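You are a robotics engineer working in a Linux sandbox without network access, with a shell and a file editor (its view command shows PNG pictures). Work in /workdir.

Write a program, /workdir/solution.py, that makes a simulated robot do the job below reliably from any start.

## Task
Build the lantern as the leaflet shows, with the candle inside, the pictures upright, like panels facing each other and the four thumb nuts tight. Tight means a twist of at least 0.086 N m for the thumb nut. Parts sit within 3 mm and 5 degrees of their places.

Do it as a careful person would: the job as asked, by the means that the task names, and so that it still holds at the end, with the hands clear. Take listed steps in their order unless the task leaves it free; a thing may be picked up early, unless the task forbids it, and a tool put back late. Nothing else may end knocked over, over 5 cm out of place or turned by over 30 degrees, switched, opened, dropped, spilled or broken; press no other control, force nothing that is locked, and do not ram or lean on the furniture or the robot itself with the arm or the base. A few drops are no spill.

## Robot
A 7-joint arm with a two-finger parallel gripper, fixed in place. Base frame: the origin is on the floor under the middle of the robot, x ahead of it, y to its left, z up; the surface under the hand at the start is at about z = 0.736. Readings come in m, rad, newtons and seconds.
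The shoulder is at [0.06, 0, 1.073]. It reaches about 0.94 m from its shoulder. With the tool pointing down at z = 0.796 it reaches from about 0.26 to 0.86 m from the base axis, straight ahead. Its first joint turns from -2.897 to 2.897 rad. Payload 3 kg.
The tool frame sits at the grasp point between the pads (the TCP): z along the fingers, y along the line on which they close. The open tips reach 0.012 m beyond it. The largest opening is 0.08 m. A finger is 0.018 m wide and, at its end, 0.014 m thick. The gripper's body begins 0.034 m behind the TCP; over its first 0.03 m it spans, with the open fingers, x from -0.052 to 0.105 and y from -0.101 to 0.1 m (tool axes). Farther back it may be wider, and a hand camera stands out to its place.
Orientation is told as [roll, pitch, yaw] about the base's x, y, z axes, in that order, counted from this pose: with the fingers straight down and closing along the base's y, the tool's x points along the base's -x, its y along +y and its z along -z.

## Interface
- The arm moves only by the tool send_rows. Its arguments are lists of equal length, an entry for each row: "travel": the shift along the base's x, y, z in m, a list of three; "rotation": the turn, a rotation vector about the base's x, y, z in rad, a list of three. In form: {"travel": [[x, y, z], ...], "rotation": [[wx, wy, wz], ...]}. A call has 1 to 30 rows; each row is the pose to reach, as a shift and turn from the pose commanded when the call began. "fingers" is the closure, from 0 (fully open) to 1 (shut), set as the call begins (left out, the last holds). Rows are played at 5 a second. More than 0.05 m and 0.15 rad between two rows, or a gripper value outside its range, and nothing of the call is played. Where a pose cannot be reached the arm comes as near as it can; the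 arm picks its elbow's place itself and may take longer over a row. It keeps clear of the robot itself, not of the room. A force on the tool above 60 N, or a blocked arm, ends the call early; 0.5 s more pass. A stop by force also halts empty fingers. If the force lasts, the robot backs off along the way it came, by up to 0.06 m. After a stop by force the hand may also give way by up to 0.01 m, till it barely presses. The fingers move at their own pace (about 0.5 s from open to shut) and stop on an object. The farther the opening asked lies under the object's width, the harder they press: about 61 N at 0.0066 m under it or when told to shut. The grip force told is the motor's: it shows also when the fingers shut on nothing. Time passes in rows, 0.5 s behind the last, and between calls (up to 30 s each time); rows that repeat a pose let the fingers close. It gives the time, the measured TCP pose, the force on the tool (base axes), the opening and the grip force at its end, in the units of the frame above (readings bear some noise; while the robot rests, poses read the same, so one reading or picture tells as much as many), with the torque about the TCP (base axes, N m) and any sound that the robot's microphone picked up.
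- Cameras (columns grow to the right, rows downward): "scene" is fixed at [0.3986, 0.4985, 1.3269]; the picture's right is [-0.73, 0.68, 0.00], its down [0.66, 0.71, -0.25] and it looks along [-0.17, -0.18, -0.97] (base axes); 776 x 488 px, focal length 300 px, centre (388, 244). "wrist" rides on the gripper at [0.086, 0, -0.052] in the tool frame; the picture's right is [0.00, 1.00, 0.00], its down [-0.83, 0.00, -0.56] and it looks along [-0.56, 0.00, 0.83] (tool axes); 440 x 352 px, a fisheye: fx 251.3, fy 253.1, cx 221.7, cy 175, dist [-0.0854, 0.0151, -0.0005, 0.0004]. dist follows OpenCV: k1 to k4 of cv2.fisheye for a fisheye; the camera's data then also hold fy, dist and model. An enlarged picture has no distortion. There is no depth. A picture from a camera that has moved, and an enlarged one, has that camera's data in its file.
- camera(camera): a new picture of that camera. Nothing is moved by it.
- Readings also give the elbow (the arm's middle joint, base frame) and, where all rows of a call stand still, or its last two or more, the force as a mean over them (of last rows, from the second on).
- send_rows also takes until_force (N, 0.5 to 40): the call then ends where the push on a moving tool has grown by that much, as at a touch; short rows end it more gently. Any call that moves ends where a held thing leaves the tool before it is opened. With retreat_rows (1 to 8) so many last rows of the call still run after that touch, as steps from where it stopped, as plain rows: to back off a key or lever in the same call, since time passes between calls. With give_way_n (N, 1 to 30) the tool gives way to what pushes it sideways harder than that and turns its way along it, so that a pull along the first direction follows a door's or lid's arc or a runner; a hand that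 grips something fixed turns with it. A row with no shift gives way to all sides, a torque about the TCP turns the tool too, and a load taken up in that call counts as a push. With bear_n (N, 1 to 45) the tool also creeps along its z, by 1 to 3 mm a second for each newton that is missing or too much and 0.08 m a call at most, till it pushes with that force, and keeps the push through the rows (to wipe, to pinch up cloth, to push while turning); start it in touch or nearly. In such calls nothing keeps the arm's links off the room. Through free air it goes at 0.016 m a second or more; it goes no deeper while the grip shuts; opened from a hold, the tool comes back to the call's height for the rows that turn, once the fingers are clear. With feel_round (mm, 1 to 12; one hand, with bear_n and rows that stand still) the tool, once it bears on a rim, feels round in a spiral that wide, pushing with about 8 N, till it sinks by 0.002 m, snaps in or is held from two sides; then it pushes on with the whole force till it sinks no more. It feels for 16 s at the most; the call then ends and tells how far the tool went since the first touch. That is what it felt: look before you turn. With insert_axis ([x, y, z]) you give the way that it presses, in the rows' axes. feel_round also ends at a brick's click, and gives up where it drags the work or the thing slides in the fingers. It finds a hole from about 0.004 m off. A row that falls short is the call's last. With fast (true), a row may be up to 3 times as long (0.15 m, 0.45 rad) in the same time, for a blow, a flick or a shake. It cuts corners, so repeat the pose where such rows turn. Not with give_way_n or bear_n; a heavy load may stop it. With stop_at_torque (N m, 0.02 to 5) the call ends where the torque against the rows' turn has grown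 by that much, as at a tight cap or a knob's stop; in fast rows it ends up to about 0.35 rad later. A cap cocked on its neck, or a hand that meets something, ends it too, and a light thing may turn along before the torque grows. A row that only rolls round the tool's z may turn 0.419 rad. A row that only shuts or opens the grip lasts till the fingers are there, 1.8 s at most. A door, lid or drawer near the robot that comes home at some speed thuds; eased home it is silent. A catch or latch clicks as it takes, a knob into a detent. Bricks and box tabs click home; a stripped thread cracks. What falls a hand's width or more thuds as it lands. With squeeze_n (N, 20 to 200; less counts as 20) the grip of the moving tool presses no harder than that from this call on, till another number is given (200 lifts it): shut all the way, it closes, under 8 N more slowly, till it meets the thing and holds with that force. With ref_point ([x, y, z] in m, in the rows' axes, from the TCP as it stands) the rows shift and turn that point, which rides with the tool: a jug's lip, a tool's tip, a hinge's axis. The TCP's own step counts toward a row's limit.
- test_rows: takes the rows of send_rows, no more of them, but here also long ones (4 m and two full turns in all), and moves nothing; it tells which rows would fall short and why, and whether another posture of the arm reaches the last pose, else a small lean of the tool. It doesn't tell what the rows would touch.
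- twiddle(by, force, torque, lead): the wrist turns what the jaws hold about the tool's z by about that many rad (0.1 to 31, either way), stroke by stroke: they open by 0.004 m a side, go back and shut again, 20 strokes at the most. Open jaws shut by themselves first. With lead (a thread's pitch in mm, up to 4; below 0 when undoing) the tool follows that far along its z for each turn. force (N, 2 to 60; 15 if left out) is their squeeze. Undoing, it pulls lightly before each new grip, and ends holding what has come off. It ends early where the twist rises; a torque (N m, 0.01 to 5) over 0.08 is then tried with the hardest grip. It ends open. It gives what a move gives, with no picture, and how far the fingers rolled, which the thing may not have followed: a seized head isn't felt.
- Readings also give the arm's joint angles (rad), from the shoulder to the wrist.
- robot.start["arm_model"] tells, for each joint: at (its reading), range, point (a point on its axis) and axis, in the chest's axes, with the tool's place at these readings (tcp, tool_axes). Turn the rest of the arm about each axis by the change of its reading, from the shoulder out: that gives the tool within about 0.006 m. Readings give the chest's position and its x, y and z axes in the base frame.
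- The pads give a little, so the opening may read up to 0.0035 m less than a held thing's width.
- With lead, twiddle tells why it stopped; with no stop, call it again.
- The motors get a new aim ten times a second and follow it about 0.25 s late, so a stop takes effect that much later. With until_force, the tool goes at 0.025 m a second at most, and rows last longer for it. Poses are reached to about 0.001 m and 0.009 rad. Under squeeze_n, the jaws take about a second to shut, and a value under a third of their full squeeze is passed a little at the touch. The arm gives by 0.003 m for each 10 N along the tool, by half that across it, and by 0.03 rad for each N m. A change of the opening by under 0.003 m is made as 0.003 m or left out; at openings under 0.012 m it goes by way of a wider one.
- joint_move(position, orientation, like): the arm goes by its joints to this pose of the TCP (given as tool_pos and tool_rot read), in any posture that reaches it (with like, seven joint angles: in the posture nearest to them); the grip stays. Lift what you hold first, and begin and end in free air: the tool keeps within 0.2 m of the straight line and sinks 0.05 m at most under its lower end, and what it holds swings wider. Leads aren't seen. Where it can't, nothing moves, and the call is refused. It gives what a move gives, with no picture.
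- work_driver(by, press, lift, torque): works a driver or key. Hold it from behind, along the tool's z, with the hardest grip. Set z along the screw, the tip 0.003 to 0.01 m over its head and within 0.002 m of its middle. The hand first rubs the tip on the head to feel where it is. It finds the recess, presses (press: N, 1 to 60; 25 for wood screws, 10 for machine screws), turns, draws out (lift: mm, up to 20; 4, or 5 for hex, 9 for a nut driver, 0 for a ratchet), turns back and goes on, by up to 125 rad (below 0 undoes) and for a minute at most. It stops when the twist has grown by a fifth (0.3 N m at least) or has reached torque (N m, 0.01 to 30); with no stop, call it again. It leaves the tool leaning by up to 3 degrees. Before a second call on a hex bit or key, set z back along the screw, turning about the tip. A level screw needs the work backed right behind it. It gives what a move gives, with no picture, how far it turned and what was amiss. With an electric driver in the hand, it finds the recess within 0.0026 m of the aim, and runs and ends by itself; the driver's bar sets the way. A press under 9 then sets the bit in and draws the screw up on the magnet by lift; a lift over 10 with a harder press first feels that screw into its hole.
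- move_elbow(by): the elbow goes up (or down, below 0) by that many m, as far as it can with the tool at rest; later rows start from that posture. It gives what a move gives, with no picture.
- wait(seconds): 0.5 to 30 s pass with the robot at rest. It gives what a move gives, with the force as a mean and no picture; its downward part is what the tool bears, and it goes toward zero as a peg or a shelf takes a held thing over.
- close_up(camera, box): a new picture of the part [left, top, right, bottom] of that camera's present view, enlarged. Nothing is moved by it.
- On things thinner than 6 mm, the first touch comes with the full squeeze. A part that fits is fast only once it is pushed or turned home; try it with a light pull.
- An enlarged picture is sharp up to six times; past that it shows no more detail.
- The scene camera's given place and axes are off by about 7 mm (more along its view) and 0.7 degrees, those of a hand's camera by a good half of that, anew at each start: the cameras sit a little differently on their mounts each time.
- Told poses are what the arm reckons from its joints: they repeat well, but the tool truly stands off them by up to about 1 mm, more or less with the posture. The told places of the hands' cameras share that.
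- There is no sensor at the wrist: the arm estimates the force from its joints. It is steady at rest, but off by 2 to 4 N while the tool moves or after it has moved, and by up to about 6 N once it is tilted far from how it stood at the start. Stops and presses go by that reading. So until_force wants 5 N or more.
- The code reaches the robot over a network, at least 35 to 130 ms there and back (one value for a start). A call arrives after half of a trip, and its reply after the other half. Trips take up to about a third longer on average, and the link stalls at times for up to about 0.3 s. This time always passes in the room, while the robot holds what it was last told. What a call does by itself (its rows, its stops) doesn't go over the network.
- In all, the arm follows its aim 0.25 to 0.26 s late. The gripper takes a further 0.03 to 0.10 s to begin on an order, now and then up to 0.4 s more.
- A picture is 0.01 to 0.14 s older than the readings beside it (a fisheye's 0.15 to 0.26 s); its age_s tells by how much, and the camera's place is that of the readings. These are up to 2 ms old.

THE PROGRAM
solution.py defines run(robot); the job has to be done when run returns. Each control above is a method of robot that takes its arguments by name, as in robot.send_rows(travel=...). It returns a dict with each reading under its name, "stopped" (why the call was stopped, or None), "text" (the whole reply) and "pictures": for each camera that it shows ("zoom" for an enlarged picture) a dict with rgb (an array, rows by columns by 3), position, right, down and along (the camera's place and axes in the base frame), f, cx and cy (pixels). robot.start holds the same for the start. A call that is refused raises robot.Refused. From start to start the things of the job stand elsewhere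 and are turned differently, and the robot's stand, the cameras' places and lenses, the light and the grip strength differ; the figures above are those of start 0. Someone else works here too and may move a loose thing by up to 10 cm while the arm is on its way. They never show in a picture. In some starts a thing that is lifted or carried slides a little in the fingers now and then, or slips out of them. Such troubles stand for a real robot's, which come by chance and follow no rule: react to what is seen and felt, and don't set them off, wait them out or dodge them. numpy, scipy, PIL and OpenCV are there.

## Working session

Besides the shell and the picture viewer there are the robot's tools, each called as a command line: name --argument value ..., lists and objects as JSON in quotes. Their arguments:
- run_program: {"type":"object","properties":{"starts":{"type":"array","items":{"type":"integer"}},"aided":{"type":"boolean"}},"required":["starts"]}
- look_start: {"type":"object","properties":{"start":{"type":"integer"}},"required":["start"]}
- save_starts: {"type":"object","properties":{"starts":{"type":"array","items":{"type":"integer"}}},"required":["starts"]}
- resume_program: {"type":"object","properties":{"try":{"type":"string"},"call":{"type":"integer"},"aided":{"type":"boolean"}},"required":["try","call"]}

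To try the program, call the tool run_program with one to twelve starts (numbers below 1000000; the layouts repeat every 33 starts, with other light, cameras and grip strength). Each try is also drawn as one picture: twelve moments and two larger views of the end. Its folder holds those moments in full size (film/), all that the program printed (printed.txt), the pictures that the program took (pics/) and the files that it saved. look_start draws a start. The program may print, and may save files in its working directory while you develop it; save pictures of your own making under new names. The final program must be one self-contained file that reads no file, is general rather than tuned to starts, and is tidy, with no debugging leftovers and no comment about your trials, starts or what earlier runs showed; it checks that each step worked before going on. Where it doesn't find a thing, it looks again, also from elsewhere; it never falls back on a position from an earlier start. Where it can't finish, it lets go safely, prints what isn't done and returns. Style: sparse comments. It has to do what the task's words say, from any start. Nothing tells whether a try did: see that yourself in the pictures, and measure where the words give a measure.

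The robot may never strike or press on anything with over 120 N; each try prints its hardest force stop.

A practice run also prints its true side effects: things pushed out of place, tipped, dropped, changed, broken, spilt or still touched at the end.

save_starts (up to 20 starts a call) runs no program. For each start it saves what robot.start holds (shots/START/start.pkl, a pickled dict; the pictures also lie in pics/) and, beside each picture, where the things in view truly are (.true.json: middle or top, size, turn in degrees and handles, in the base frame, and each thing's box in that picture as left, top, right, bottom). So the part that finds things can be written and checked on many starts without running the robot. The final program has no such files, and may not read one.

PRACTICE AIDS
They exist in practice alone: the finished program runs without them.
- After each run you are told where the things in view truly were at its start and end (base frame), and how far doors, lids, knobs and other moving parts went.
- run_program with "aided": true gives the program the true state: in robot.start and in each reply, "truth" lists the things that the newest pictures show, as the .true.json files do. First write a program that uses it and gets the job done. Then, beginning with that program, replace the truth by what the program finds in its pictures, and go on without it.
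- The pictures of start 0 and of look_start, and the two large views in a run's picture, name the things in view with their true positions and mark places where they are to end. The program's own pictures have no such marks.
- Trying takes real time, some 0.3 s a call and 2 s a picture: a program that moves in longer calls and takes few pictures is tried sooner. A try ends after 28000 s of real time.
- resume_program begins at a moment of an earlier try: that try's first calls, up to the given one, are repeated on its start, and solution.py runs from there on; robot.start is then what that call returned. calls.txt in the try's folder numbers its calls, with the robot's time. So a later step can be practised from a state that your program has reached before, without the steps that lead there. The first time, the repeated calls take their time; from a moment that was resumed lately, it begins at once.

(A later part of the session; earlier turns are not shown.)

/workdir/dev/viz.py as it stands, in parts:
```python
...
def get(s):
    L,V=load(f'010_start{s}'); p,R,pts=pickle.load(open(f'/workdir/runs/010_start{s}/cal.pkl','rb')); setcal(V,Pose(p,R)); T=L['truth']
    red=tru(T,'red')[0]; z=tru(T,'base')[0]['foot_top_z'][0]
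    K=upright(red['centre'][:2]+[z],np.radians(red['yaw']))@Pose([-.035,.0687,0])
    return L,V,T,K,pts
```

```bash
cd /workdir && cat src/30_calib.py src/35_hunt.py src/40_room.py src/45_scene.py
```

```text
# ---------------------------------------------------------------- camera calibration

def feature_pairs(views):
    """Matched features of all pairs of views, as view numbers and rays in the camera's axes."""
    sift = cv2.SIFT_create(700, contrastThreshold=0.015, enable_precise_upscale=True)
    found, index, rays = [], [], []
    for view in views:
        keys, codes = sift.detectAndCompute(cv2.cvtColor(view.rgb, cv2.COLOR_RGB2GRAY), None)
        found.append((view.rays(np.reshape([k.pt for k in keys], (-1, 2))) @ view.eye.R, codes))
    for i, j in itertools.combinations(range(len(views)), 2):
        if norm(views[i].eye.p - views[j].eye.p) > 0.05 and min(len(found[i][0]), len(found[j][0])) > 5:
            for best, second in cv2.BFMatcher().knnMatch(found[i][1], found[j][1], k=2):
                if best.distance < 0.75 * second.distance:
                    index.append((i, j))
                    rays.append((found[i][0][best.queryIdx], found[j][0][best.trainIdx]))
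    return np.array(index, int).reshape(-1, 2), np.reshape(rays, (-1, 2, 3))


def calibrate(views):
    """The camera's offset from its told mount, and the points that the views have in common."""
    index, rays = feature_pairs(views)
    places, axes = np.array([v.told.p for v in views])[index], np.array([v.told.R for v in views])[index]

    def meet(x):
        start, way = places + axes @ x[:3], np.einsum("nkij,nkj->nki", axes, rays @ turn(x[3:]).T)
        normal, between = np.cross(way[:, 0], way[:, 1]), start[:, 1] - start[:, 0]
        depth = np.sum(np.cross(between, way[:, 1]) * normal, 1) / (norm(normal) ** 2 + 1e-9)
        return np.sum(between * unit(normal), 1), depth, start[:, 0] + depth[:, None] * way[:, 0]

    x = np.zeros(6)
    for gate in (0.025, 0.008, 0.003, 0.0012):
        miss, depth, points = meet(x)
        good = (np.abs(miss) < gate) & (depth > 0.12) & (depth < 0.8)
        if good.sum() < 60:
            raise Trouble("the hand camera could not be calibrated")
        x = least_squares(lambda y: np.arcsinh(meet(y)[0][good] / gate * 4), x, x_scale=0.001).x
    return Pose(x[:3], turn(x[3:])), meet(x)[2][good]


# ---------------------------------------------------------------- finding things anywhere on the table

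CELL, DIRECTIONS = 0.002, 12


def disc(radius):
    size = 2 * round(radius / CELL) + 1
    return cv2.getStructuringElement(cv2.MORPH_ELLIPSE, (size, size))


class Chart:
    """A square grid over a part of the table."""

    def __init__(self, middle, half):
        self.corner, self.size = middle[:2] - half, round(2 * half / CELL)

    def cells(self, points):
        return np.clip(np.rint((points[..., :2] - self.corner) / CELL), 0, self.size - 1).astype(np.int32)

    def read(self, layer, points):
        cells = self.cells(points)
        return layer[..., cells[..., 1], cells[..., 0]]

    def points(self, z):
        steps = np.arange(self.size) * CELL
        return grid(self.corner[1] + steps, self.corner[0] + steps, [z])[:, [1, 0, 2]]

    def layer(self, values):
        return np.reshape(values, (self.size, self.size) + np.shape(values)[1:])

    def blank(self):
        return np.zeros((self.size, self.size), np.float32)

    def patch(self, corners):
        return cv2.fillConvexPoly(self.blank(), cv2.convexHull(self.cells(corners)), 1)

    def edge_evidence(self, views, z):
        """For each direction and cell, the share of the views that show a level edge at that height."""
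        total, cover = np.zeros((DIRECTIONS, self.size, self.size), np.float32), self.blank()
        for view in views:
            pixels, angle = view.edges
            points = view.on_level(pixels, z)
            along = bearing((view.on_level(pixels + np.c_[-np.sin(angle), np.cos(angle)], z) - points).T)
            for k in range(DIRECTIONS):
                cells, marks = self.cells(points[np.abs(wrap(along - k * np.pi / DIRECTIONS, np.pi)) < 0.27]), self.blank()
                marks[cells[:, 1], cells[:, 0]] = 1
                total[k] += np.minimum(1, 2.5 * cv2.GaussianBlur(marks, (0, 0), 0.9))
            cover += self.patch(view.on_level(grid([0, len(view.rgb)], [0, len(view.rgb)]), z))
        total /= np.maximum(cover, 0.7 * cover.max() + 1e-3)
        return [layer - cv2.blur(layer, (7, 7)) for layer in total]


def hunt(shape, resting, period, views, chart, z, count):
    """Likely poses of a thing that rests like that and looks the same after a turn by period."""
    eye = resting.into(resting.p + UP * 10)
    points, tangents = shape.outline(eye)
    seen = ~shape.hides(points, eye, -0.00005) & (np.abs(tangents @ resting.R[2]) < 0.6)
    chosen = np.flatnonzero(seen)[::1 + seen.sum() // 200]
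    points, tangents = resting.out(points[chosen]), tangents[chosen] @ resting.R.T
    levels = np.rint(points[:, 2] / 0.004)
    evidence = {level: chart.edge_evidence(views, z + points[levels == level, 2].mean())
                for level in set(levels) if np.mean(levels == level) > 0.1}
    pad = int(norm(points[:, :2]).max() / CELL) + 2
    inner = chart.size - 2 * pad
    best, best_yaw = chart.blank(), chart.blank()
    for yaw in np.arange(0, period, 1.8 / pad):
        R, score = turn(UP * yaw), np.zeros((inner, inner), np.float32)
        directions = np.rint(bearing(R @ tangents.T) * DIRECTIONS / np.pi).astype(int) % DIRECTIONS
        for (x, y, _), direction, level in zip(np.rint(points @ R.T / CELL).astype(int) + pad, directions, levels):
            if level in evidence:
                score += evidence[level][direction][y:y + inner, x:x + inner]
        score = np.pad(score, pad)
        best_yaw[score > best] = yaw
        best = np.maximum(best, score)
    peaks = np.flatnonzero((best == cv2.dilate(best, disc(0.012))) & (best > 0))
    places = chart.points(z)
    peaks = peaks[np.argsort(-best.flat[peaks])[:count]]
    return [upright(places[i], best_yaw.flat[i]) @ resting for i in peaks]


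# ---------------------------------------------------------------- obstacles

CLUTTER_HEIGHT, LEAFLET_HEIGHT = 0.06, 0.275
MARGINS = np.array([0.002, 0.004, 0.008, 0.014, 0.022, 0.034])


def top_view(chart, views, z, known):
    """The median colour of each cell where no known thing hides it."""
    points, stack = chart.points(z), []
    for view in views:
        picture = view.smooth.copy()
        finger = FINGER.corners + [0, view.opening / 2, 0]
        solids = [view.tool.out(finger), view.tool.out(finger * [1, -1, 1])]
        for corners in solids + [pose.out(corners) for shape, pose in known for corners, _ in shape.solids]:
            outline = cv2.convexHull(np.int32(np.clip(view.project(corners), -2000, 2000)))
            cv2.fillConvexPoly(picture, outline, [np.nan] * 3)
            cv2.polylines(picture, [outline], True, [np.nan] * 3, 9)
        stack.append(cv2.remap(picture, np.float32(chart.layer(view.project(points))), None, cv2.INTER_NEAREST,
                               borderValue=[np.nan] * 3))
    stack = np.sort(stack, 0)
    return np.take_along_axis(stack, np.isfinite(stack).sum(0)[None] // 2, 0)[0]


def large_parts(mask, area):
    _, label, stats, _ = cv2.connectedComponentsWithStats(np.uint8(mask), connectivity=4)
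    return (stats[label, cv2.CC_STAT_AREA] * CELL ** 2 > area) & (label > 0)


def morph(mask, operation, radius):
    return cv2.morphologyEx(np.uint8(mask), operation, disc(radius)) > 0


def table_and_clutter(chart, views, z, known):
    """Each cell's distance from the table's edge, and a mask of the things that are not part of the kit."""
    colour = np.log(top_view(chart, views, z, known) + 8)
    tone = np.dstack([colour[..., 0] - colour[..., 1], colour[..., 2] - colour[..., 1], colour.mean(2) / 3])
    slope = norm(np.dstack(np.gradient(cv2.GaussianBlur(tone, (3, 3), 0.7), axis=(0, 1))))
    under = morph(sum(chart.patch(pose.out(shape.corners)) for shape, pose in known), cv2.MORPH_DILATE, 0.012)
    plain = large_parts(morph((slope < 0.022) | under, cv2.MORPH_OPEN, 0.004), 0.006)
    wood = np.nanmedian(tone[plain & morph(under, cv2.MORPH_DILATE, 0.03)], 0)
    wooden = large_parts(morph((norm((tone - wood)[..., :2]) < 0.1) | under, cv2.MORPH_OPEN, 0.004), 0.02) & ~under
    hull = cv2.approxPolyDP(cv2.convexHull(np.float32(chart.points(z)[wooden.ravel(), :2])), 0.003, True)[:, 0]
    sides = [(a, (b - a) @ [[0, 1], [-1, 0]]) for a, b in zip(hull, np.roll(hull, -1, 0))]
    start, inward = max(sides, key=lambda side: norm(side[1]) * (side[0] @ side[1] > 0))
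    inland = chart.layer((chart.points(z)[:, :2] - start) @ unit(inward))
    return inland, morph(morph((inland > 0.02) & ~plain, cv2.MORPH_OPEN, 0.008), cv2.MORPH_CLOSE, 0.014)


def leaflet_heights(chart, points, rack):
    """The leaflet is the sloping plane through most of the points behind the rack."""
    local = rack.into(points)
    points, best = points[(local[:, 2] > 0.01) & (norm(local[:, :2]) > 0.1) & (local[:, 1] > 0)], []
    for a, b, c in points[np.random.default_rng(0).integers(max(len(points), 1), size=(300 * (len(points) > 0), 3))]:
        normal = unit(np.cross(b - a, c - a))
        if 0.1 < abs(normal[2]) < 0.8:
            best = max(best, points[np.abs((points - a) @ normal) < 0.002], key=len)
    if len(best) < 40:
        raise Trouble("the leaflet was not found")
    slope = np.linalg.lstsq(best * [1, 1, 0] + UP, best[:, 2] - rack.p[2], rcond=None)[0]
    return np.float32(chart.layer(np.clip(chart.points(1) @ slope + 0.004, 0, LEAFLET_HEIGHT)))


def box_points(low, high, spacing):
    points = grid(*[np.linspace(a, b, int((b - a) / spacing) + 2) for a, b in zip(low, high)])
    return points[np.any(np.isclose(points, low) | np.isclose(points, high), 1)]


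FINGER_POINTS = np.vstack([box_points([-0.009, 0, -0.004], [0.009, 0.014, 0.012], 0.005),
                           box_points([-0.0105, 0.004, -0.014], [0.0105, 0.021, -0.004], 0.006),
                           box_points([-0.0105, 0.008, -0.034], [0.0105, 0.027, -0.014], 0.007)])
HAND_POINTS = np.vstack([box_points([-0.021, -0.102, -0.055], [0.021, 0.102, -0.034], 0.008),
                         box_points([-0.032, -0.104, -0.125], [0.032, 0.104, -0.055], 0.009),
                         box_points([0.071, -0.014, -0.093], [0.106, 0.014, -0.055], 0.008),
                         box_points([0.032, -0.006, -0.093], [0.071, 0.006, -0.06], 0.008),
                         box_points([-0.052, -0.017, -0.088], [-0.032, 0.017, -0.053], 0.008),
                         box_points([-0.03, -0.09, -0.17], [0.03, 0.09, -0.125], 0.015),
                         *[circle(0.045, z, 30) for z in np.arange(-0.115, -0.18, -0.012)],
                         *[circle(0.06, z, 20) for z in np.arange(-0.18, -0.3, -0.02)]])


class Room:
    """A height map of the table with all that stands on it, grown by each of the margins."""

    def __init__(self, chart, z, fixed, things):
        self.chart, self.z, self.heights = chart, z, fixed.copy()
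        for corners in [pose.out(corners) for shape, pose in things for corners, _ in shape.solids]:
            self.heights = np.maximum(self.heights, chart.patch(corners) * np.float32(corners[:, 2].max() - z))
        tops = np.where(self.heights > 0, self.heights, np.float32(-1))
        self.layers = np.array([cv2.dilate(tops, disc(m)) + np.float32(z + 0.7 * m) for m in MARGINS])

    def clearance(self, tool, opening, load=np.zeros((0, 3))):
        finger = FINGER_POINTS + [0, opening / 2, 0]
        points = tool.out(np.vstack([HAND_POINTS, finger, finger * [1, -1, 1], load]))
        clear = np.all(self.chart.read(self.layers, points) < points[:, 2], 1)
        return min(MARGINS[clear].max(initial=0), points[:len(HAND_POINTS), 2].min() - self.z)


# ---------------------------------------------------------------- what stands where

class Thing:
    def __init__(self, name, shape, pose):
        self.name, self.shape, self.pose = name, shape, pose
        self.seated = False

    @property
    def middle(self):
        return self.pose.out(self.shape.middle)

    @property
    def corners(self):
        return self.pose.out(self.shape.corners)


def on_its_side(shape):
    return Pose([0, shape.middle[2], shape.corners[:, 1].max()], turn([QUARTER, 0, 0]))


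def red_spots(view, z):
    """Areas and places of the bright red patches in a picture."""
    red, green, blue = np.moveaxis(view.smooth + 3, -1, 0)
    mask = cv2.morphologyEx(np.uint8((red > 2.3 * np.maximum(green, blue)) & (red > 40)), cv2.MORPH_CLOSE, np.ones((15, 15)))
    _, _, stats, middles = cv2.connectedComponentsWithStats(mask)
    spots = view.on_level(middles[1:], z)
    areas = stats[1:, cv2.CC_STAT_AREA] * (view.eye.into(spots)[:, 2] / view.f) ** 2
    return [(area, spot) for area, spot in zip(areas, spots) if area > 0.0005 and norm(spot - SHOULDER) < 1]


def colour_at(points, views, others=()):
    colours = [view.colours(points[in_sight(view, points, others)]) for view in views]
    return np.median(np.vstack(colours + [np.ones(3)]), 0)


def camera_over(place, yaw, pitch):
    tool = tool_pose([0, 0, 0], yaw, heading(yaw + QUARTER) * pitch)
    tool = tool.shifted(place - tool.out(MOUNT.p))
    outward, distance = heading(bearing(tool.p - SHOULDER)), norm((tool.p - SHOULDER)[:2])
    return within_reach(tool.shifted(outward * (0.02 + max(0, 0.38 - distance)))).shifted(-0.02 * outward)


def turnable(yaw, place):
    middle = bearing(place - SHOULDER) + ROLL_MIDDLE
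    return middle + np.clip(wrap(yaw - middle), -2.5, 2.5)


class Scene:
    VIEWPOINTS = [(-0.21, -0.16, 0.1), (-0.19, 0.13, 0.1), (0.05, 0.2, 0.1), (0.22, 0.11, 0.1), (0.19, -0.16, 0.1), (0, -0.06, 0.3)]
    TILES = [(45, 25, 235, 215), (208, 25, 398, 215), (125, 140, 319, 325)]

    def __init__(self, arm):
        self.arm, self.z, self.things = arm, 0.736, []
        rack, views = self.find_rack()
        self.middle, self.facing = rack.out([0.11, -0.1, 0]), rack.yaw
        self.chart = Chart(self.middle, 0.48)
        views += self.survey()
        arm.correction, points = calibrate(views)
        for view in views:
            view.eye = view.told @ arm.correction
        for _ in range(2):
            rack = self.find(FULL_RACK, views, 2 * np.pi, dz=0.012)[0]
            self.z = rack.p[2]
        self.rack = self.add("rack", RACK, rack)
        self.base = self.add("base", BASE, self.find(BASE, views, QUARTER, dz=0.003)[0])
        self.z = self.base.pose.p[2]
        self.roof = self.add("roof", ROOF, self.find(ROOF, views, QUARTER)[0])
        self.candle = self.add("candle", CANDLE, self.find(CANDLE, views, 0.01)[0])
        self.posts = [self.add("post", POST, rack @ place) for place in RACK_POSTS]
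        self.panels = [self.add("panel", PANEL, rack @ place) for place in RACK_PANELS]
        for part in self.posts + self.panels:
            part.pose = fit(part.shape, part.pose, views, freedoms(0.003, 0.003, 0, 0.02, 0.02, 0.04), self.shapes(part))[0]
        face = grid([-0.03, 0.03], [0], [0.09, 0.1, 0.11])
        self.panels.sort(key=lambda p: np.divide(*colour_at(p.pose.out(face), views, self.shapes(p))[1::-1]))
        self.nuts = [self.add("nut", NUT, pose) for pose in self.find_nuts(views, 4)]
        self.inland, clutter = table_and_clutter(self.chart, views, self.z + 0.006, self.shapes())
        self.fixed = np.maximum(leaflet_heights(self.chart, points, rack), np.float32(clutter * CLUTTER_HEIGHT))

    def add(self, *fields):
        self.things.append(Thing(*fields))
        return self.things[-1]

    def shapes(self, *without):
        return [(thing.shape, thing.pose) for thing in self.things if thing not in without]

    def room(self, *without):
        return Room(self.chart, self.z, self.fixed, self.shapes(*without))

    def find_rack(self):
        """Looks along the table for the red panels, then checks that they stand in the rack."""
        arm, spots = self.arm, []
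        ahead = bearing(arm.tool.p - SHOULDER)
        arm.settle(arm.aim.at_height(self.z + 0.35))
        for sweep in ([0, 0.7, -0.7], [-1.4, -0.35, 0.35, 1.4]):
            for yaw in np.clip(ahead + np.array(sweep), -1.9, 1.9):
                place = SHOULDER + 0.44 * heading(yaw) + 0.02 * UP
                halfway = arm.aim.turned(UP * (yaw - bearing(arm.aim.p - SHOULDER)) / 2, SHOULDER)
                arm.settle(halfway, tool_pose(place, yaw, -0.2 * heading(yaw + QUARTER)), tolerance=0.01)
                spots += red_spots(arm.shoot([70, 40, 374, 250]), self.z + 0.08)
            for _, spot in sorted(spots, key=lambda s: -s[0])[:4]:
                views = []
                for yaw in bearing(spot - SHOULDER) + np.array([-0.7, 0.7]):
                    arm.settle(camera_over(spot + 0.36 * UP - 0.17 * heading(yaw), yaw, 0.3), tolerance=0.01)
                    views.append(arm.look(spot, 0.22))
                fits = [fit(FULL_RACK, guess, [view], freedoms(0.008, 0.008, 0.015, rz=0.05), step=0.003, tries=2)
                        for view in views for guess in hunt(FULL_RACK, Pose(), 2 * np.pi, [view], Chart(spot, 0.28), self.z, 12)]
                pose, share = max(fits, key=lambda f: f[1], default=(None, 0))
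                if share > 0.55:
                    return pose, views
        raise Trouble("the rack was not found")

    def survey(self):
        views = []
        around = upright(self.middle, self.facing)
        for x, y, pitch in self.VIEWPOINTS:
            place = around.out([x, y, 0.43])
            self.arm.settle(camera_over(place, turnable(bearing(self.middle - place), place), pitch), tolerance=0.01)
            views += [self.arm.shoot(tile) for tile in self.TILES]
        return views

    def find(self, shape, views, period, dz=0.0):
        guesses = hunt(shape, Pose(), period, views, self.chart, self.z, 3)
        return max((fit(shape, guess, views, freedoms(0.005, 0.005, dz, rz=0.05), step=0.002, tries=2) for guess in guesses), key=lambda f: f[1])

    def find_nuts(self, views, count):
        fits, taken = [], sum(self.chart.patch(thing.corners) for thing in self.things)
        free = freedoms(0.004, 0.004, rz=0.3)
        for guess in hunt(NUT, on_its_side(NUT), 2 * np.pi, views, self.chart, self.z, 300):
            body = guess.out(UP * NUT_RADIUS)
            red, green, blue = colour_at(body + circle(0.004, 0, 8), views)
            if self.chart.read(taken, body) or not (green > 1.45 * blue and 0.5 < green / red < 1.15):
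                continue
            if fit(NUT, guess, views, free, pivot=NUT.middle, tries=1)[1] > 0.33:
                turns = [guess.turned(UP * yaw, body) for yaw in np.arange(10) * np.pi / 5]
                fits.append(max((fit(NUT, t, views, free, self.shapes(), NUT.middle, tries=1) for t in turns), key=lambda f: f[1]))
                if fits[-1][1] > 0.5:
                    taken += self.chart.patch(fits[-1][0].out(NUT.corners))
        return [pose for pose, share in sorted(fits, key=lambda f: -f[1])[:count] if share > 0.5]
```

```bash
cd /workdir && cat src/50_hand.py src/60_build.py dev/hooks.py dev/build.sh dev/sf.py dev/ld.py dev/viz.py dev/e3.py
```

```text
# ---------------------------------------------------------------- picking and placing

TURNS = np.arange(24) * np.pi / 12
GRIP_HEIGHT = {POST: POST_LENGTH - 0.008, PANEL: PANEL_HEIGHT - 0.009, ROOF: 0.036, CANDLE: 0.039, NUT: 0.0145}
WIDTH = {POST: 0.02, PANEL: 0.003, ROOF: 0.024, CANDLE: 0.038, NUT: 0.018, BASE: 0.006}
SLACK = 0.014


def grip_at(point, yaw, tilt):
    return tool_pose(point, yaw, heading(yaw + QUARTER) * tilt)


def upright_grips(shape, tilts):
    """Tool poses in the frame of an upright thing, each with a cost."""
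    yaws = {POST: TURNS[::6], PANEL: TURNS[::12], ROOF: TURNS[::6]}.get(shape, TURNS)
    return [(grip_at(UP * GRIP_HEIGHT[shape], yaw, tilt), 2 * abs(tilt)) for yaw in yaws for tilt in tilts]


def lying_grips(thing, skews, tilts):
    grips, body = [], thing.pose.out(UP * 0.009)
    ground = thing.corners[:, 2].min()
    for skew, tilt in grid(skews, tilts):
        aligned = abs(np.sin(skew)) < 0.01
        reach = 0.012 * np.cos(tilt) + 0.009 * abs(np.sin(tilt))
        tool = grip_at(body + thing.pose.axis * 0.0075 * aligned * (abs(tilt) > 0.5), bearing(thing.pose.axis) + skew, tilt)
        grips.append((thing.pose.inv() @ tool.at_height(ground + reach + 0.002), abs(np.sin(skew))))
    return grips


def strain(room, tool, opening, rise):
    """How awkward a tool pose is; infinite if the arm cannot take it and go up from there."""
    if not (reachable(tool) and reachable(tool.raised(rise))):
        return np.inf
    clearance = room.clearance(tool, opening)
    if clearance < MARGINS[0]:
        return np.inf
    wrist, _, roll, _ = posture(tool)
    return 0.004 / clearance + 10 * max(0, abs(norm(wrist - SHOULDER) - 0.51) - 0.16) + max(0, abs(roll) - 2.3)


class Hand:
    def __init__(self, arm, scene):
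        self.arm, self.scene = arm, scene
        self.held, self.grip = None, None

    def travel(self, goal):
        """Goes up, across and down to the goal, no higher than it must."""
        room, start = self.scene.room(self.held), self.arm.aim
        load = self.grip.out(np.vstack([self.held.shape.points, self.held.shape.corners])) if self.held else np.zeros((0, 3))
        z = max(start.p[2], goal.p[2], room.z + 0.05)
        while z < room.z + 0.33 and any(room.clearance(pose, self.arm.opening, load) < 0.014
                                        for pose in between(start.at_height(z), goal.at_height(z), 0.02)):
            z += 0.01
        self.arm.settle(start.at_height(z), goal.at_height(z), goal)

    def plan(self, thing, grips, goals, rise=0.05):
        """The best grip of a thing together with one of its goals, or None."""
        room, opening = self.scene.room(thing), WIDTH[thing.shape] + SLACK
        picks = [(cost + strain(room, thing.pose @ grip, opening, 0.05), grip) for grip, cost in grips]
        goals, least, best = sorted(goals, key=lambda g: g[1]), np.inf, None
        for pick, grip in sorted(picks, key=lambda p: p[0]):
            for goal, cost in goals:
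                if pick + cost + 0.15 >= least:
                    break
                total = pick + cost + strain(room, goal @ grip, opening - 0.004, rise)
                if total < least:
                    least, best = total, (grip, goal)
        return best

    def take(self, thing, grip):
        arm, shape = self.arm, thing.shape
        arm.open_to(WIDTH[shape] + SLACK)
        self.travel((thing.pose @ grip).raised(0.045))
        lean = 0.02 * (shape in (POST, PANEL))
        free = freedoms(0.005, 0.005, 0, lean, lean, {NUT: 0.3, POST: 0.15}.get(shape, 0.03))
        pose, share = fit(shape, thing.pose, [arm.look(thing.corners)], free, self.scene.shapes(thing), shape.middle)
        if share < 0.35:
            raise Trouble(f"the {thing.name} is not where it was")
        thing.pose = pose
        arm.settle((pose @ grip).raised(0.025), tolerance=0.0006)
        if arm.move(pose @ grip, rest=2, until_force=8):
            raise Trouble(f"the hand met something at the {thing.name}")
        arm.shut(30 if shape is CANDLE else 200)
        self.held, self.grip = thing, arm.tool.inv() @ pose
        if not -0.002 < arm.opening - WIDTH[shape] < 0.008:
            raise Trouble(f"the fingers missed the {thing.name}")

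    def sense_grip(self):
        arm, shape = self.arm, self.held.shape
        views = [arm.look((arm.tool @ self.grip).out(shape.corners)).in_hand()]
        free = freedoms(0.003, 0.001, 0.003, 0.015, 0.04, 0.03)
        grip, share = fit(shape, self.grip, views, free, pivot=self.grip.into([0, 0, 0]), step=0.001)
        if share < 0.3:
            raise Trouble(f"the {self.held.name} slipped")
        self.grip = grip

    def release(self):
        arm, thing = self.arm, self.held
        thing.pose = arm.tool @ self.grip
        arm.open_to(arm.opening + SLACK - 0.004)
        self.held = None
        arm.move(arm.aim.raised(0.04), step=0.015, rest=3)

    def set_down(self, goal):
        self.travel((goal @ self.grip.inv()).raised(0.02))
        self.sense_grip()
        tool = goal @ self.grip.inv()
        self.arm.settle(tool.raised(0.008))
        self.arm.move(tool.raised(-0.0005), rest=2, until_force=8)
        self.release()


# ---------------------------------------------------------------- the assembly

class Builder:
    def __init__(self, arm, scene):
        self.arm, self.scene, self.hand = arm, scene, Hand(arm, scene)

    def measure_base(self, views, others):
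        base = self.scene.base
        pose, share = fit(BASE, base.pose, views, freedoms(0.003, 0.003, 0.002, 0.002, 0.002, 0.02), others, UP * 0.1)
        if share < 0.35:
            raise Trouble("the base is not where it was")
        change = pose @ base.pose.inv()
        for thing in self.scene.things:
            if thing.seated or thing is base:
                thing.pose = change @ thing.pose

    def install(self, thing, slots, entry, tilts):
        arm, scene, hand = self.arm, self.scene, self.hand
        base = scene.base
        plan = hand.plan(thing, upright_grips(thing.shape, tilts), [(base.pose @ slot, 0) for slot in slots], entry + 0.02)
        if not plan:
            raise Trouble(f"no way to fit the {thing.name}")
        slot = base.pose.inv() @ plan[1]
        hand.take(thing, plan[0])
        hand.travel((base.pose @ slot @ hand.grip.inv()).raised(entry + 0.014))
        for attempt in range(4):
            hand.sense_grip()
            thing.pose = arm.tool @ hand.grip
            views = [arm.look(base.corners), arm.look(base.pose.out(slot.p + UP * entry), 0.025)]
            self.measure_base(views, scene.shapes(base))
            tool, foot = base.pose @ slot @ hand.grip.inv(), hand.grip.p
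            arm.settle(tool.raised(entry + 0.004), tip=foot, tolerance=0.0003)
            arm.look((base.pose @ slot).raised(entry).out(thing.shape.corners * [1, 1, 0]))
            arm.move(tool.raised(-0.001), step=0.02, rest=2, until_force=10)
            if arm.tool.p[2] - tool.p[2] < 0.006:
                hand.release()
                thing.seated = True
                return
            arm.settle(arm.aim.at_height(tool.p[2] + entry + 0.014))
        raise Trouble(f"the {thing.name} does not go in")

    def build(self):
        scene = self.scene
        self.install(scene.candle, [upright(UP * SEAT, yaw) for yaw in TURNS], PLATE - SEAT, [0])
        rods = sorted(RODS, key=lambda rod: -norm(scene.base.pose.out(rod) - SHOULDER))
        for post, rod in zip(scene.posts, rods):
            self.install(post, [upright(rod + UP * SEAT, yaw) for yaw in TURNS[::6]], ROD_TOP - SEAT, np.arange(-3, 4) * 0.1)
        for panel, side in zip(scene.panels, TURNS[[0, 12, 6, 18]]):
            slots = [upright(0.052 * heading(side) + UP * PLATE, side + yaw) for yaw in (QUARTER, -QUARTER)]
            self.install(panel, slots, SEAT + POST_LENGTH - PLATE, np.arange(-3, 4) * 0.1)
        top = SEAT + POST_LENGTH
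        self.install(scene.roof, [upright(UP * top, yaw) for yaw in TURNS[::6]], ROD_TOP - top, [0])


def run(robot):
    arm = Arm(robot)
    Builder(arm, Scene(arm)).build()


import pickle as _pk, time as _tm, traceback as _tb, sys as _sys
np.set_printoptions(suppress=True,linewidth=200,precision=4)
LOG=[]; FITS=[]; TAG=['']; _F=open('log.txt','w'); _T0=_tm.time(); NCALL=[0]; EXTRA={}
SHAPES=dict(BASE=BASE,POST=POST,ROOF=ROOF,CANDLE=CANDLE,NUT=NUT,PANEL=PANEL,RACK=RACK,FULL_RACK=FULL_RACK)
SHAPES.update({k:v for k,v in list(globals().items()) if isinstance(v,Shape)})
def log(*a): print('[%d %.0fs]'%(NCALL[0],_tm.time()-_T0),*a,file=_F,flush=True)
def mm(v): return np.round(np.array(v)*1e3,1).tolist()
def tru(T,n): return [x for x in T if n in x['name']]
_shoot=Arm.shoot
def _sh(self,box):
    v=_shoot(self,box); v.n=len(LOG)
    LOG.append(dict(jpg=cv2.imencode('.png',v.rgb)[1],f=v.f,cx=v.centre[0]+.5,cy=v.centre[1]+.5,position=v.told.p,right=v.told.R[:,0],down=v.told.R[:,1],along=v.told.R[:,2],opening=v.opening,tag=TAG[0],call=NCALL[0],box=list(box)))
    EXTRA['cal']=(self.correction.p,self.correction.R)
    return v
Arm.shoot=_sh
def _nm(s): return next((k for k,v in SHAPES.items() if v is s),None)
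_fit=fit
def fit(shape,pose,views,free,others=(),pivot=(0,0,0),**k):
    r=_fit(shape,pose,views,free,others,pivot,**k); who=_sys._getframe(1).f_code.co_name
    if len(views)<8 and not who.startswith('<') and who!='find_rack':
        FITS.append(dict(shape=_nm(shape),start=(pose.p,pose.R),pose=(r[0].p,r[0].R),share=r[1],views=[v.n for v in views],hand=norm(views[0].tool.p)==0,who=who,free=free,pivot=pivot,k=k,others=[(_nm(s),p.p,p.R) for s,p in others]))
        log('  fit#%d'%(len(FITS)-1),who,_nm(shape),'%.2f'%r[1],mm(r[0].out(pivot)-pose.out(pivot)),mm(turn_of(r[0].R@pose.R.T)))
    return r
class _Spy:
    def __init__(s,r):
        s._r=r; s.start=dict(r.start)
        if 'wrist' not in s.start.get('pictures',{}): s.start['pictures']={'wrist':_pk.load(open('/workdir/shots/0/start.pkl','rb'))['pictures']['wrist']}
    def __getattr__(s,n):
        f=getattr(s._r,n)
        if n in('start','Refused'): return f
        def g(**k):
            NCALL[0]+=1; r=f(**k)
            if 'tool_pos' in r:
                o={a:(round(b,3) if isinstance(b,float) else b) for a,b in k.items() if a not in('travel','rotation')}
                if r['stopped'] or n!='send_rows' or 'squeeze_n' in o or 'bear_n' in o: log('   ',n,o,'stop:',(r['stopped'] or '')[:(50 if 'until_force' in k else 250)],'F',r['contact_force'],'T',r['ft_torque'],'w',r['grip_width'],r['text'].split(']]')[-1][:400] if not r['stopped'] else '')
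                for key in r:
                    if key not in('stopped','text','time','tool_pos','tool_rot','contact_force','mean force','ft_torque','grip_width','finger_force','joint angles','elbow','truth','pictures','chest position','chest axes') and not key.startswith(('joints allow','stopped')): log('    KEY',key,r[key])
                if abs(r['joint angles'][2])>1.0: log('    q',r['joint angles'])
                EXTRA.setdefault('texts',[]).append((NCALL[0],r['text']))
            return r
        return g
def _trace(cls,name,show=None):
    if not hasattr(cls,name): return
    f=getattr(cls,name)
    def g(self,*a,**k):
        if not show: log(name,*[x.name for x in a if isinstance(x,Thing)])
        try: r=f(self,*a,**k)
        except Trouble as e:
            if not hasattr(e,'seen'): log('TROUBLE',name,e); e.seen=1
            raise
        if show: show(self,r,*a,**k)
        return r
    setattr(cls,name,g)
for _c in (Builder,Hand,Scene):
    for _n,_v in list(vars(_c).items()):
        if callable(_v) and _n not in('shapes','room','add','travel','plan','sense_grip','measure_base','__init__','find','load','measure','loose'): _trace(_c,_n)
def _s(self,r,*g,tip=(0,0,0),tolerance=.001):
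    if tolerance<.0005: log('    settled',mm(self.tool.out(tip)-g[-1].out(tip)),mm(turn_of(self.tool.R@g[-1].R.T)))
_trace(Arm,'settle',_s)
def _m(self,r,*g,**k):
    if 'until_force' in k: log('    guarded',mm(self.tool.p-g[-1].p),mm(turn_of(self.tool.R@g[-1].R.T)),self.force.tolist())
_trace(Arm,'move',_m)
def _p(self,r,thing,*a,**k):
    log('  plan',thing.name,None if not r else 'tilt %.2f/%.2f clear %.3f/%.3f'%(np.pi-(thing.pose@r[0]).tilt,np.pi-(r[1]@r[0]).tilt,*[self.scene.room(thing).clearance(t@r[0],WIDTH[thing.shape]+.01) for t in(thing.pose,r[1])]))
_trace(Hand,'plan',_p)
_si=Scene.__init__
def _init(self,arm):
    _si(self,arm); T=arm.robot.start.get('truth')
    log('scene z %.4f'%self.z,'nuts',len(self.nuts),'cal',mm(arm.correction.p),mm(turn_of(arm.correction.R)))
    EXTRA['scene']=dict(z=self.z,middle=self.middle,facing=self.facing,fixed=self.fixed,inland=np.float32(self.inland),things=[(t.name,_nm(t.shape),t.pose.p,t.pose.R) for t in self.things])
    if T: log('errors',[(t.name,round(float(1e3*min([norm(t.middle-x['centre']) for x in tru(T,t.name)],default=0)),1))[1] for t in self.things])
Scene.__init__=_init
_run=run
def main(robot): _run(robot)
def run(robot):
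    try: main(_Spy(robot))
    except Exception as e: log(_tb.format_exc()); print('EXC',repr(e))
    finally: _pk.dump(dict(views=LOG,fits=FITS,truth=robot.start.get('truth'),**EXTRA),open('log.pkl','wb'))
#!/bin/sh
cd /workdir
if [ -z "$1" ]; then cat src/*.py > solution.py; else cat src/*.py dev/hooks.py dev/$1.py > solution.py; fi
python3 -m py_compile solution.py
"""sf.py RUN ids...: draws logged fits (vN = plain view N) into v/a.png"""
from viz import *
L,V=load(sys.argv[1]); ims=[];lab=[]
for a in sys.argv[2:]:
    if a[0]=='v': ims.append(bgr(V[int(a[1:])],1.4)); lab.append(a+' c%d'%V[int(a[1:])].meta['call']); continue
    f=L['fits'][int(a)]
    for n in f['views']:
        v=V[n].in_hand() if f['hand'] else V[n]
        ims.append(draw(v,[(globals()[f['shape']],Pose(*f['pose']))],1.6,others=[(globals()[s],Pose(p,R)) for s,p,R in f['others']])); lab.append('#%s v%d %.2f'%(a,n,f['share']))
mont(ims,min(4,len(ims)),'/workdir/v/a.png',1 if len(ims)<=4 else .9,lab)
import sys,glob,pickle,time,os
sys.path.insert(0,'/workdir/dev')
from mont import mont
for _f in sorted(glob.glob('/workdir/src/*.py')): exec(compile(open(_f).read(),_f,'exec'))
np.set_printoptions(suppress=True,linewidth=160,precision=4)
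def load(run):
    L=pickle.load(open((run if run.startswith('/') else f'/workdir/runs/{run}')+'/log.pkl','rb'))
    V=[]
    for p in L['views']:
        if 'jpg' in p: p['rgb']=cv2.imdecode(p['jpg'],1)
        v=View(p,Pose(*L['cal']) if 'cal' in L else Pose()); v.tag=p['tag']; v.opening=p['opening']; v.meta=p; V.append(v)
    return L,V
def tru(T,n): return [x for x in T if n in x['name']]
def bgr(v,g=1.0): return cv2.convertScaleAbs(v.rgb[...,::-1].copy(),alpha=g)
def mm(v): return np.round(np.array(v)*1e3,1).tolist()
from ld import *
def draw(v,items,g=1.4,edges=False,others=()):
    im=bgr(v,g)
    if edges:
        c,r=np.rint(v.edges[0]).astype(int).T; im[r,c]=(255,160,0)
    for sh,po in items:
        t=Trace(sh,po,v,others)
        if not len(t.points): continue
        t.place(po,freedoms(x=1),np.zeros(3)); d=t.misses()[1]
        for u,e in zip(t.pixels,d): cv2.circle(im,tuple(np.rint(u*16).astype(int)),16,(0,255,0) if e<1.5 else (255,0,255),-1,cv2.LINE_AA,4)
    return im
def setcal(V,c):
    for v in V: v.eye=v.told@c
S=[0,1,3,5,9,13,16,20,21,25,26,30]
def P(t): return upright(t['centre'][:2]+[t['foot_top_z'][0]],np.radians(t['yaw']))
def get(s):
    L,V=load(f'010_start{s}'); p,R,pts=pickle.load(open(f'/workdir/runs/010_start{s}/cal.pkl','rb')); setcal(V,Pose(p,R)); T=L['truth']
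    red=tru(T,'red')[0]; z=tru(T,'base')[0]['foot_top_z'][0]
    K=upright(red['centre'][:2]+[z],np.radians(red['yaw']))@Pose([-.035,.0687,0])
    return L,V,T,K,pts
def main(robot):
    a=Arm(robot); tip=[0,0,.117]; g=a.aim
    def rep(s):
        a.shoot([180,120,260,200])
        log(s,'pic',mm(a.tool.p-g.p),mm(turn_of(a.tool.R@g.R.T)),'tip',mm(a.tool.out(tip)-g.out(tip)),a.force,a.reply['time'],a.reply['text'].split('1.0]]')[-1])
    rep('start')
    a.play([a.aim]*2,bear_n=8,feel_round=2); rep('feel'); a.aim=a.tool
    a.play([a.aim]*3); rep('rest')
    a.move(a.aim.at_height(g.p[2]+.014),step=.01,rest=3); rep('up')
    a.move(a.aim.shifted([.002,0,0]),rest=3); rep('side')
    a.play([a.aim]*2,bear_n=8,feel_round=3); rep('feel'); a.aim=a.tool
    a.play([a.aim]*3); rep('rest')
    a.move(a.aim.at_height(g.p[2]+.03),step=.01,rest=3); rep('up')
    r=a.reply
    for d in (0,.25,.5,.75,1):
        a.note(robot.joint_move(position=(np.array(r['tool_pos'])+[d*1e-3,0,0]).tolist(),orientation=r['tool_rot'])); rep('jm%.2f'%d)
```

View /workdir/start0/pics/000_scene.png

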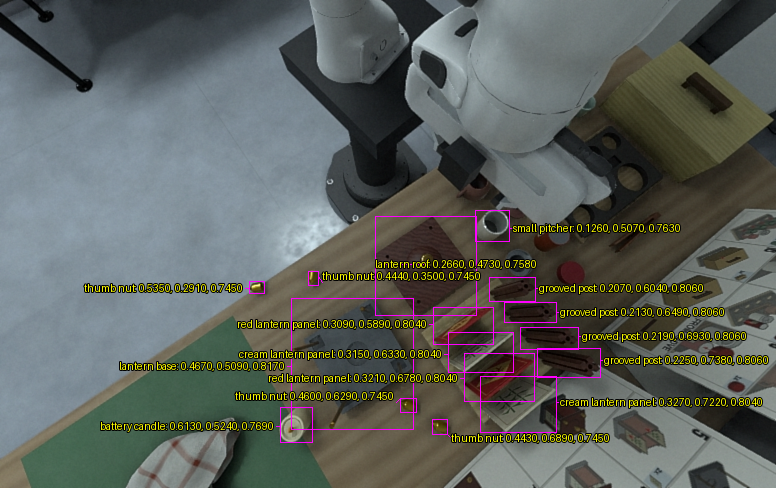

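```bash
cd /workdir && cat runs/012_start18/log.txt | cut -c1-220 | head -70; ls runs/012_start18 runs/012_start18/film; tail -5 runs/012_start18/calls.txt | cut -c1-200; cat dev/e2.py; cat dev/lay.py
```

```text
[0 0s] find_rack
[11 16s] survey
[36 55s] find_nuts
[36 61s] scene z 0.7328 nuts 4 cal [1.2, -2.8, 5.7] [2.4, 0.4, -7.3]
[36 61s] errors [('rack', 0.0), ('base', np.float64(4.0)), ('roof', np.float64(4.3)), ('candle', np.float64(3.4)), ('post', np.float64(3.6)), ('post', np.float64(3.7)), ('post', np.float64(3.5)), ('post', np.float64(3.8)
[36 61s] build
[36 61s] install candle
[36 61s]   plan candle tilt 0.00/0.00 clear 0.022/0.014
[36 61s] take candle
[39 73s]   fit#0 take CANDLE 0.59 [1.3, -1.0, 0.0] [0.0, 0.0, -92.9]
[41 75s]     guarded [-0.0, -0.0, 0.2] [0.0, 0.0, 3.4] [-1.29, 0.22, -0.76]
[42 76s]     send_rows {'fingers': 1, 'squeeze_n': 30} stop: None F [-1.3, 0.4, -0.2] T [0.12, -0.35, 0.01] w 0.0374 
[45 86s]   fit#1 sense_grip CANDLE 0.58 [1.2, 0.6, -2.7] [10.0, -12.2, -52.8]
[47 87s]   fit#2 measure_base BASE 0.86 [1.1, -0.5, -0.8] [0.4, 3.1, -1.2]
[48 88s]     settled [-0.1, 0.2, 0.4] [-0.0, 0.5, 2.0]
[50 90s]     send_rows {'until_force': 10} stop: stopped in row 2: the force on the tool changed by as much as was asked; the commanded pose now lies on the row's line, as far along as the tool got F [-0.2, 0.1, 0.7] T [
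[50 90s]     KEY stopped in row 2 the force on the tool changed by as much as was asked; the commanded pose now lies on the row's line, as far along as the tool got
[50 90s]     guarded [0.6, -0.1, 4.4] [-0.0, 0.5, 3.0] [-0.2, 0.1, 0.7]
[50 90s] release
[52 92s] install post
[52 92s]   plan post tilt 0.00/0.00 clear 0.014/0.008
[52 92s] take post
[55 97s]   fit#3 take POST 0.93 [0.8, -0.2, -0.0] [3.2, -1.8, -3.8]
[57 99s]     guarded [0.2, -0.1, -0.4] [2.7, 0.7, 2.0] [-0.79, 0.4, -0.31]
[58 101s]     send_rows {'fingers': 1, 'squeeze_n': 200} stop: None F [-0.9, 0.2, -0.4] T [-0.11, -0.14, -0.02] w 0.02 
[61 112s]   fit#4 sense_grip POST 0.87 [-1.0, -0.0, 1.1] [3.6, -0.6, -5.1]
[63 113s]   fit#5 measure_base BASE 0.88 [-1.0, 0.9, 0.6] [0.8, 0.7, 0.2]
[68 121s]     settled [-0.8, -0.3, -0.3] [-0.4, -2.0, -3.5]
[70 124s]     send_rows {'until_force': 10} stop: stopped in row 3: the force on the tool changed by as much as was asked; the commanded pose now lies on the row's line, as far along as the tool got F [0.6, 0.1, 0.8] T [
[70 124s]     KEY stopped in row 3 the force on the tool changed by as much as was asked; the commanded pose now lies on the row's line, as far along as the tool got
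[70 124s]     guarded [-0.8, 0.3, 141.9] [-0.4, -2.0, -3.5] [0.6, 0.1, 0.8]
[72 126s]   fit#6 sense_grip POST 0.84 [-0.1, 0.0, -0.1] [-7.4, 0.1, 3.9]
[74 128s]   fit#7 measure_base BASE 0.86 [0.2, -0.1, -0.1] [-0.2, -0.3, -0.2]
[79 136s]     settled [0.9, -0.5, 0.0] [-7.0, 1.2, -6.2]
[81 147s]     guarded [0.9, -0.3, 1.1] [-5.6, -0.6, -6.2] [-1.23, -0.84, 1.73]
[81 147s] release
[83 149s] install post
[83 149s]   plan post tilt 0.00/0.00 clear 0.014/0.008
[83 149s] take post
[86 154s]   fit#8 take POST 0.93 [0.8, 0.3, -0.0] [6.1, -0.7, -2.4]
[92 159s]     guarded [0.5, 0.6, -0.2] [1.0, -0.1, -8.5] [-0.1, -0.2, 0.01]
[93 162s]     send_rows {'fingers': 1, 'squeeze_n': 200} stop: None F [-0.1, -0.3, 0.1] T [-0.07, -0.35, -0.02] w 0.02 
[96 172s]   fit#9 sense_grip POST 0.89 [-1.4, 0.2, 1.1] [0.4, 1.8, 2.3]
[98 173s]   fit#10 measure_base BASE 0.88 [0.0, 0.0, -0.4] [0.5, 0.8, 0.3]
[103 182s]     settled [0.1, -0.3, 0.8] [1.2, -0.8, -3.5]
[105 185s]     send_rows {'until_force': 10} stop: stopped in row 3: the force on the tool changed by as much as was asked; the commanded pose now lies on the row's line, as far along as the tool got F [-1.5, -1.6, -0.4]
[105 185s]     KEY stopped in row 3 the force on the tool changed by as much as was asked; the commanded pose now lies on the row's line, as far along as the tool got
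[105 185s]     guarded [0.4, 0.2, 132.9] [1.2, -0.8, -3.5] [-1.5, -1.6, -0.4]
[108 190s]   fit#11 sense_grip POST 0.89 [-0.2, 0.0, -0.0] [-1.2, 2.8, 4.8]
[110 191s]   fit#12 measure_base BASE 0.87 [-0.2, 0.3, 0.1] [-0.2, -1.0, 0.5]
[115 201s]     settled [-0.6, -0.4, -0.4] [-0.8, -1.8, 0.2]
[117 203s]     send_rows {'until_force': 10} stop: stopped in row 2: the force on the tool changed by as much as was asked; the commanded pose now lies on the row's line, as far along as the tool got F [-1.0, -1.3, 0.4] 
[117 203s]     KEY stopped in row 2 the force on the tool changed by as much as was asked; the commanded pose now lies on the row's line, as far along as the tool got
[117 203s]     guarded [-0.7, 0.0, 141.7] [1.0, -2.6, 2.2] [-1.0, -1.3, 0.4]
[119 206s]   fit#13 sense_grip POST 0.91 [0.3, 0.0, -0.3] [-0.2, -2.2, -1.5]
[121 208s]   fit#14 measure_base BASE 0.88 [0.1, -0.2, -0.1] [0.4, 1.0, 0.1]
[124 213s]     settled [0.1, 0.1, -0.2] [1.4, 3.8, 1.7]
[126 217s]     send_rows {'until_force': 10} stop: stopped in row 3: the force on the tool changed by as much as was asked; the commanded pose now lies on the row's line, as far along as the tool got F [-1.4, -1.2, 1.0] 
[126 217s]     KEY stopped in row 3 the force on the tool changed by as much as was asked; the commanded pose now lies on the row's line, as far along as the tool got
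[126 217s]     guarded [0.3, -0.3, 132.8] [1.0, 2.9, 1.7] [-1.4, -1.2, 1.0]
[128 219s]   fit#15 sense_grip POST 0.89 [-0.1, 0.0, -0.0] [-1.7, 3.4, 3.1]
[130 220s]   fit#16 measure_base BASE 0.87 [0.1, -0.1, 0.1] [-0.4, -0.2, -0.6]
[135 229s]     settled [-0.2, -0.1, 0.0] [-1.1, 1.6, -0.8]
[137 232s]     send_rows {'until_force': 10} stop: stopped in row 3: the force on the tool changed by as much as was asked; the commanded pose now lies on the row's line, as far along as the tool got F [-1.0, 1.3, 0.6] T
[137 232s]     KEY stopped in row 3 the force on the tool changed by as much as was asked; the commanded pose now lies on the row's line, as far along as the tool got
[137 232s]     guarded [0.7, 0.1, 133.0] [-1.1, 1.6, -0.8] [-1.0, 1.3, 0.6]
[138 234s] TROUBLE install the post does not go in
[138 234s] Traceback (most recent call last):
  File "solution.py", line 1204, in run
    try: main(_Spy(robot))
runs/012_start18:
calls.txt
film
film.png
log.pkl
log.txt
pics
printed.txt
solution.py

runs/012_start18/film:
00_0s.png
01_14s.png
02_36s.png
03_50s.png
04_78s.png
05_96s.png
06_107s.png
07_134s.png
08_152s.png
09_172s.png
10_204s.png
11_223s.png
134 218.5 s send_rows
135 219.9 s send_rows
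136 219.9 s close_up
137 221.7 s send_rows
138 223.2 s send_rows
def run(robot):
    a=Arm(robot); T=robot.start['truth']
    def truth(): return robot.close_up(camera='scene',box=[0,0,776,488]).get('truth')
    def P(t): return upright(t['centre'][:2]+[t['foot_top_z'][0]],np.radians(t['yaw']))
    B=P(tru(T,'base')[0]); z=B.p[2]
    rods=B.out(RODS); rod=rods[np.argmin(norm((rods-SHOULDER)[:,:2]))]
    az=bearing(rod-SHOULDER)
    def rep(s): print(s,a.reply['stopped'],np.round((a.tool.p-a.aim.p)*1e3,1),a.force,a.reply['ft_torque'],a.opening,a.reply['finger_force'])
    lean=heading(az+QUARTER)*-0.1
    yaw=bearing(B.p-rod)+QUARTER
    g=tool_pose(rod+UP*0.148,yaw,lean)
    a.move(a.aim.at_height(z+0.3),g.at_height(z+0.3),g.raised(0.04),rest=3); rep('above')
    a.move(g,rest=4,step=0.02); rep('at')
    a.move(g,rest=5,fingers=1); rep('shut')
    a.move(g.raised(0.004),rest=5); rep('lift4')
    print(tru(truth(),'base'))
    a.move(g.raised(0.02),rest=5); rep('lift20')
    print(tru(truth(),'base'))
    a.move(g.raised(0.003),rest=5); rep('lift3')
    g=g.shifted(-0.17*heading(az))
    a.move(g.raised(0.003),rest=3,step=0.01); rep('drag')
    a.move(g,rest=3); rep('down')
    a.move(g,rest=4,fingers=0.5); a.move(g.raised(0.1),rest=3); rep('up')
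    print(tru(truth(),'base'))
import json,numpy as np,cv2,pickle,sys
sys.path.insert(0,'/workdir/dev')
from lib0 import *; from mont import mont
ims=[]
for i in range(33):
    t=json.load(open(f'/workdir/shots/{i}/pics/000_scene.true.json'))['things']
    S=pickle.load(open(f'/workdir/shots/{i}/start.pkl','rb'))['pictures']['scene']
    f=lambda n:[x for x in t if n in x['name']]
    z=f('base')[0]['foot_top_z'][0]; o=np.array(f('red')[0]['centre'][:2]); a=np.radians(f('red')[0]['yaw']); R=rz(a)[:2,:2]
    s=0.0026; W,H=310,290
    g=np.stack(np.meshgrid(np.arange(W)*s-0.3,0.3-np.arange(H)*s),-1).reshape(-1,2)@R.T+o
    uv=proj(S,np.c_[g,np.full(len(g),z)]).reshape(H,W,2).astype(np.float32)
    im=cv2.remap(S['rgb'][...,::-1].copy(),uv[...,0],uv[...,1],1); im=cv2.convertScaleAbs(im,alpha=1.4)
    px=lambda p:tuple(int(v) for v in (((np.array(p[:2])-o)@R+[0.3,-0.3])*[1,-1]/s))
    for x in t:
        c=np.array(x['centre'][:2]); Q=rz(np.radians(x['yaw']))[:2,:2]; h=np.array(x['size'][:2])/2
        cv2.polylines(im,[np.array([px(c+Q@(h*k)) for k in((1,1),(-1,1),(-1,-1),(1,-1))])],True,(0,255,255) if 'nut' in x['name'] else (255,0,255),1)
    for r in (0.4,0.7,0.79): cv2.circle(im,px([0.06,0]),int(r/s),(255,255,0),1)
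    ims.append(im)
mont(ims,6,'/workdir/v/a.png',1,list(range(33)))
```

```bash
cd /workdir && cat dev/e1.py | head -60; grep -l pad dev/*.py; python3 -c "
import sys; sys.path.insert(0,'dev')
from viz import *
L,V,T,K,pts=get(0)
print([(i,v.tag,round(v.opening,3)) for i,v in enumerate(V)])
print(T[0]); print([t['name'] for t in T])
"
```

```text
def cam_pose(c,yaw,pitch):
    t=tool_pose([0,0,0],yaw,heading(yaw+QUARTER)*pitch)
    t=t.shifted(c-t.out(MOUNT.p))
    while norm(posture(t)[0]-SHOULDER)>0.69: t=t.shifted(-0.01*heading(bearing(t.p-SHOULDER)))
    while norm((t.p-SHOULDER)[:2])<0.38: t=t.shifted(0.01*heading(bearing(t.p-SHOULDER)))
    return t
def run(robot):
    a=Arm(robot); T=robot.start['truth']
    red=tru(T,'red')[0]; z=tru(T,'base')[0]['foot_top_z'][0]
    K=upright(red['centre'][:2]+[z],np.radians(red['yaw']))@Pose([-.035,.0687,0])
    def go(t,**k):
        s=a.move(t,rest=5,**k)
        if s or abs(a.reply['joint angles'][2])>1.0 or norm(a.tool.p-t.p)>.002: print(s,a.reply['joint angles'])
    az=bearing(a.tool.p-SHOULDER)
    TAG[0]='wide'
    for d in (0,0.7,-0.7):
        go(tool_pose(SHOULDER+0.42*heading(az+d)+UP*0.02,az+d,heading(az+d+QUARTER)*-0.2)); a.shoot([70,40,374,250])
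    TAG[0]='rack'
    c=K.out([.035,-.04,.07])+np.random.randn(3)*[.02,.02,0]; az=bearing(c-SHOULDER)
    for d in (-0.7,0.7):
        go(cam_pose(c+UP*.37-.17*heading(az+d),az+d,0.3)); a.look(c,.2)
    TAG[0]='survey'
    mid=K.out([0.11,-0.1,0])
    for x,y,p in ((-0.1,-0.26,.1),(-0.08,0.03,.1),(0.16,0.1,.1),(0.33,0.01,.1),(0.3,-0.26,.1),(0.11,-0.16,.3)):
        c=K.out([x,y,0.43]); m=bearing(c-SHOULDER)+ROLL_MIDDLE
        yaw=m+np.clip(wrap(bearing(mid-c)-m),-2.5,2.5)
        go(cam_pose(c,yaw,p))
        for b in ([45,25,235,215],[208,25,398,215],[125,140,319,325]): a.shoot(b)
    TAG[0]='finger'
    a.move(a.aim,rest=4,fingers=1); a.look(a.tool.out([0.009,0,0.002]),0.018)
    save(truth=T,start={k:v for k,v in robot.start.items()})
dev/t4.py
[(0, 'wide', 0.08), (1, 'wide', 0.08), (2, 'wide', 0.08), (3, 'rack', 0.08), (4, 'rack', 0.08), (5, 'survey', 0.08), (6, 'survey', 0.08), (7, 'survey', 0.08), (8, 'survey', 0.08), (9, 'survey', 0.08), (10, 'survey', 0.08), (11, 'survey', 0.08), (12, 'survey', 0.08), (13, 'survey', 0.08), (14, 'survey', 0.08), (15, 'survey', 0.08), (16, 'survey', 0.08), (17, 'survey', 0.08), (18, 'survey', 0.08), (19, 'survey', 0.08), (20, 'survey', 0.08), (21, 'survey', 0.08), (22, 'survey', 0.08), (23, 'finger', 0.0)]
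{'name': 'lantern base', 'centre': [0.467, 0.509, 0.817], 'size': [0.14, 0.14, 0.162], 'yaw': -11.0, 'tilt': 0, 'foot_top_z': [0.736, 0.898]}
['lantern base', 'battery candle', 'lantern roof', 'grooved post', 'red lantern panel', 'grooved post', 'cream lantern panel', 'grooved post', 'red lantern panel', 'grooved post', 'cream lantern panel', 'thumb nut', 'thumb nut', 'thumb nut', 'thumb nut', 'small pitcher']
```

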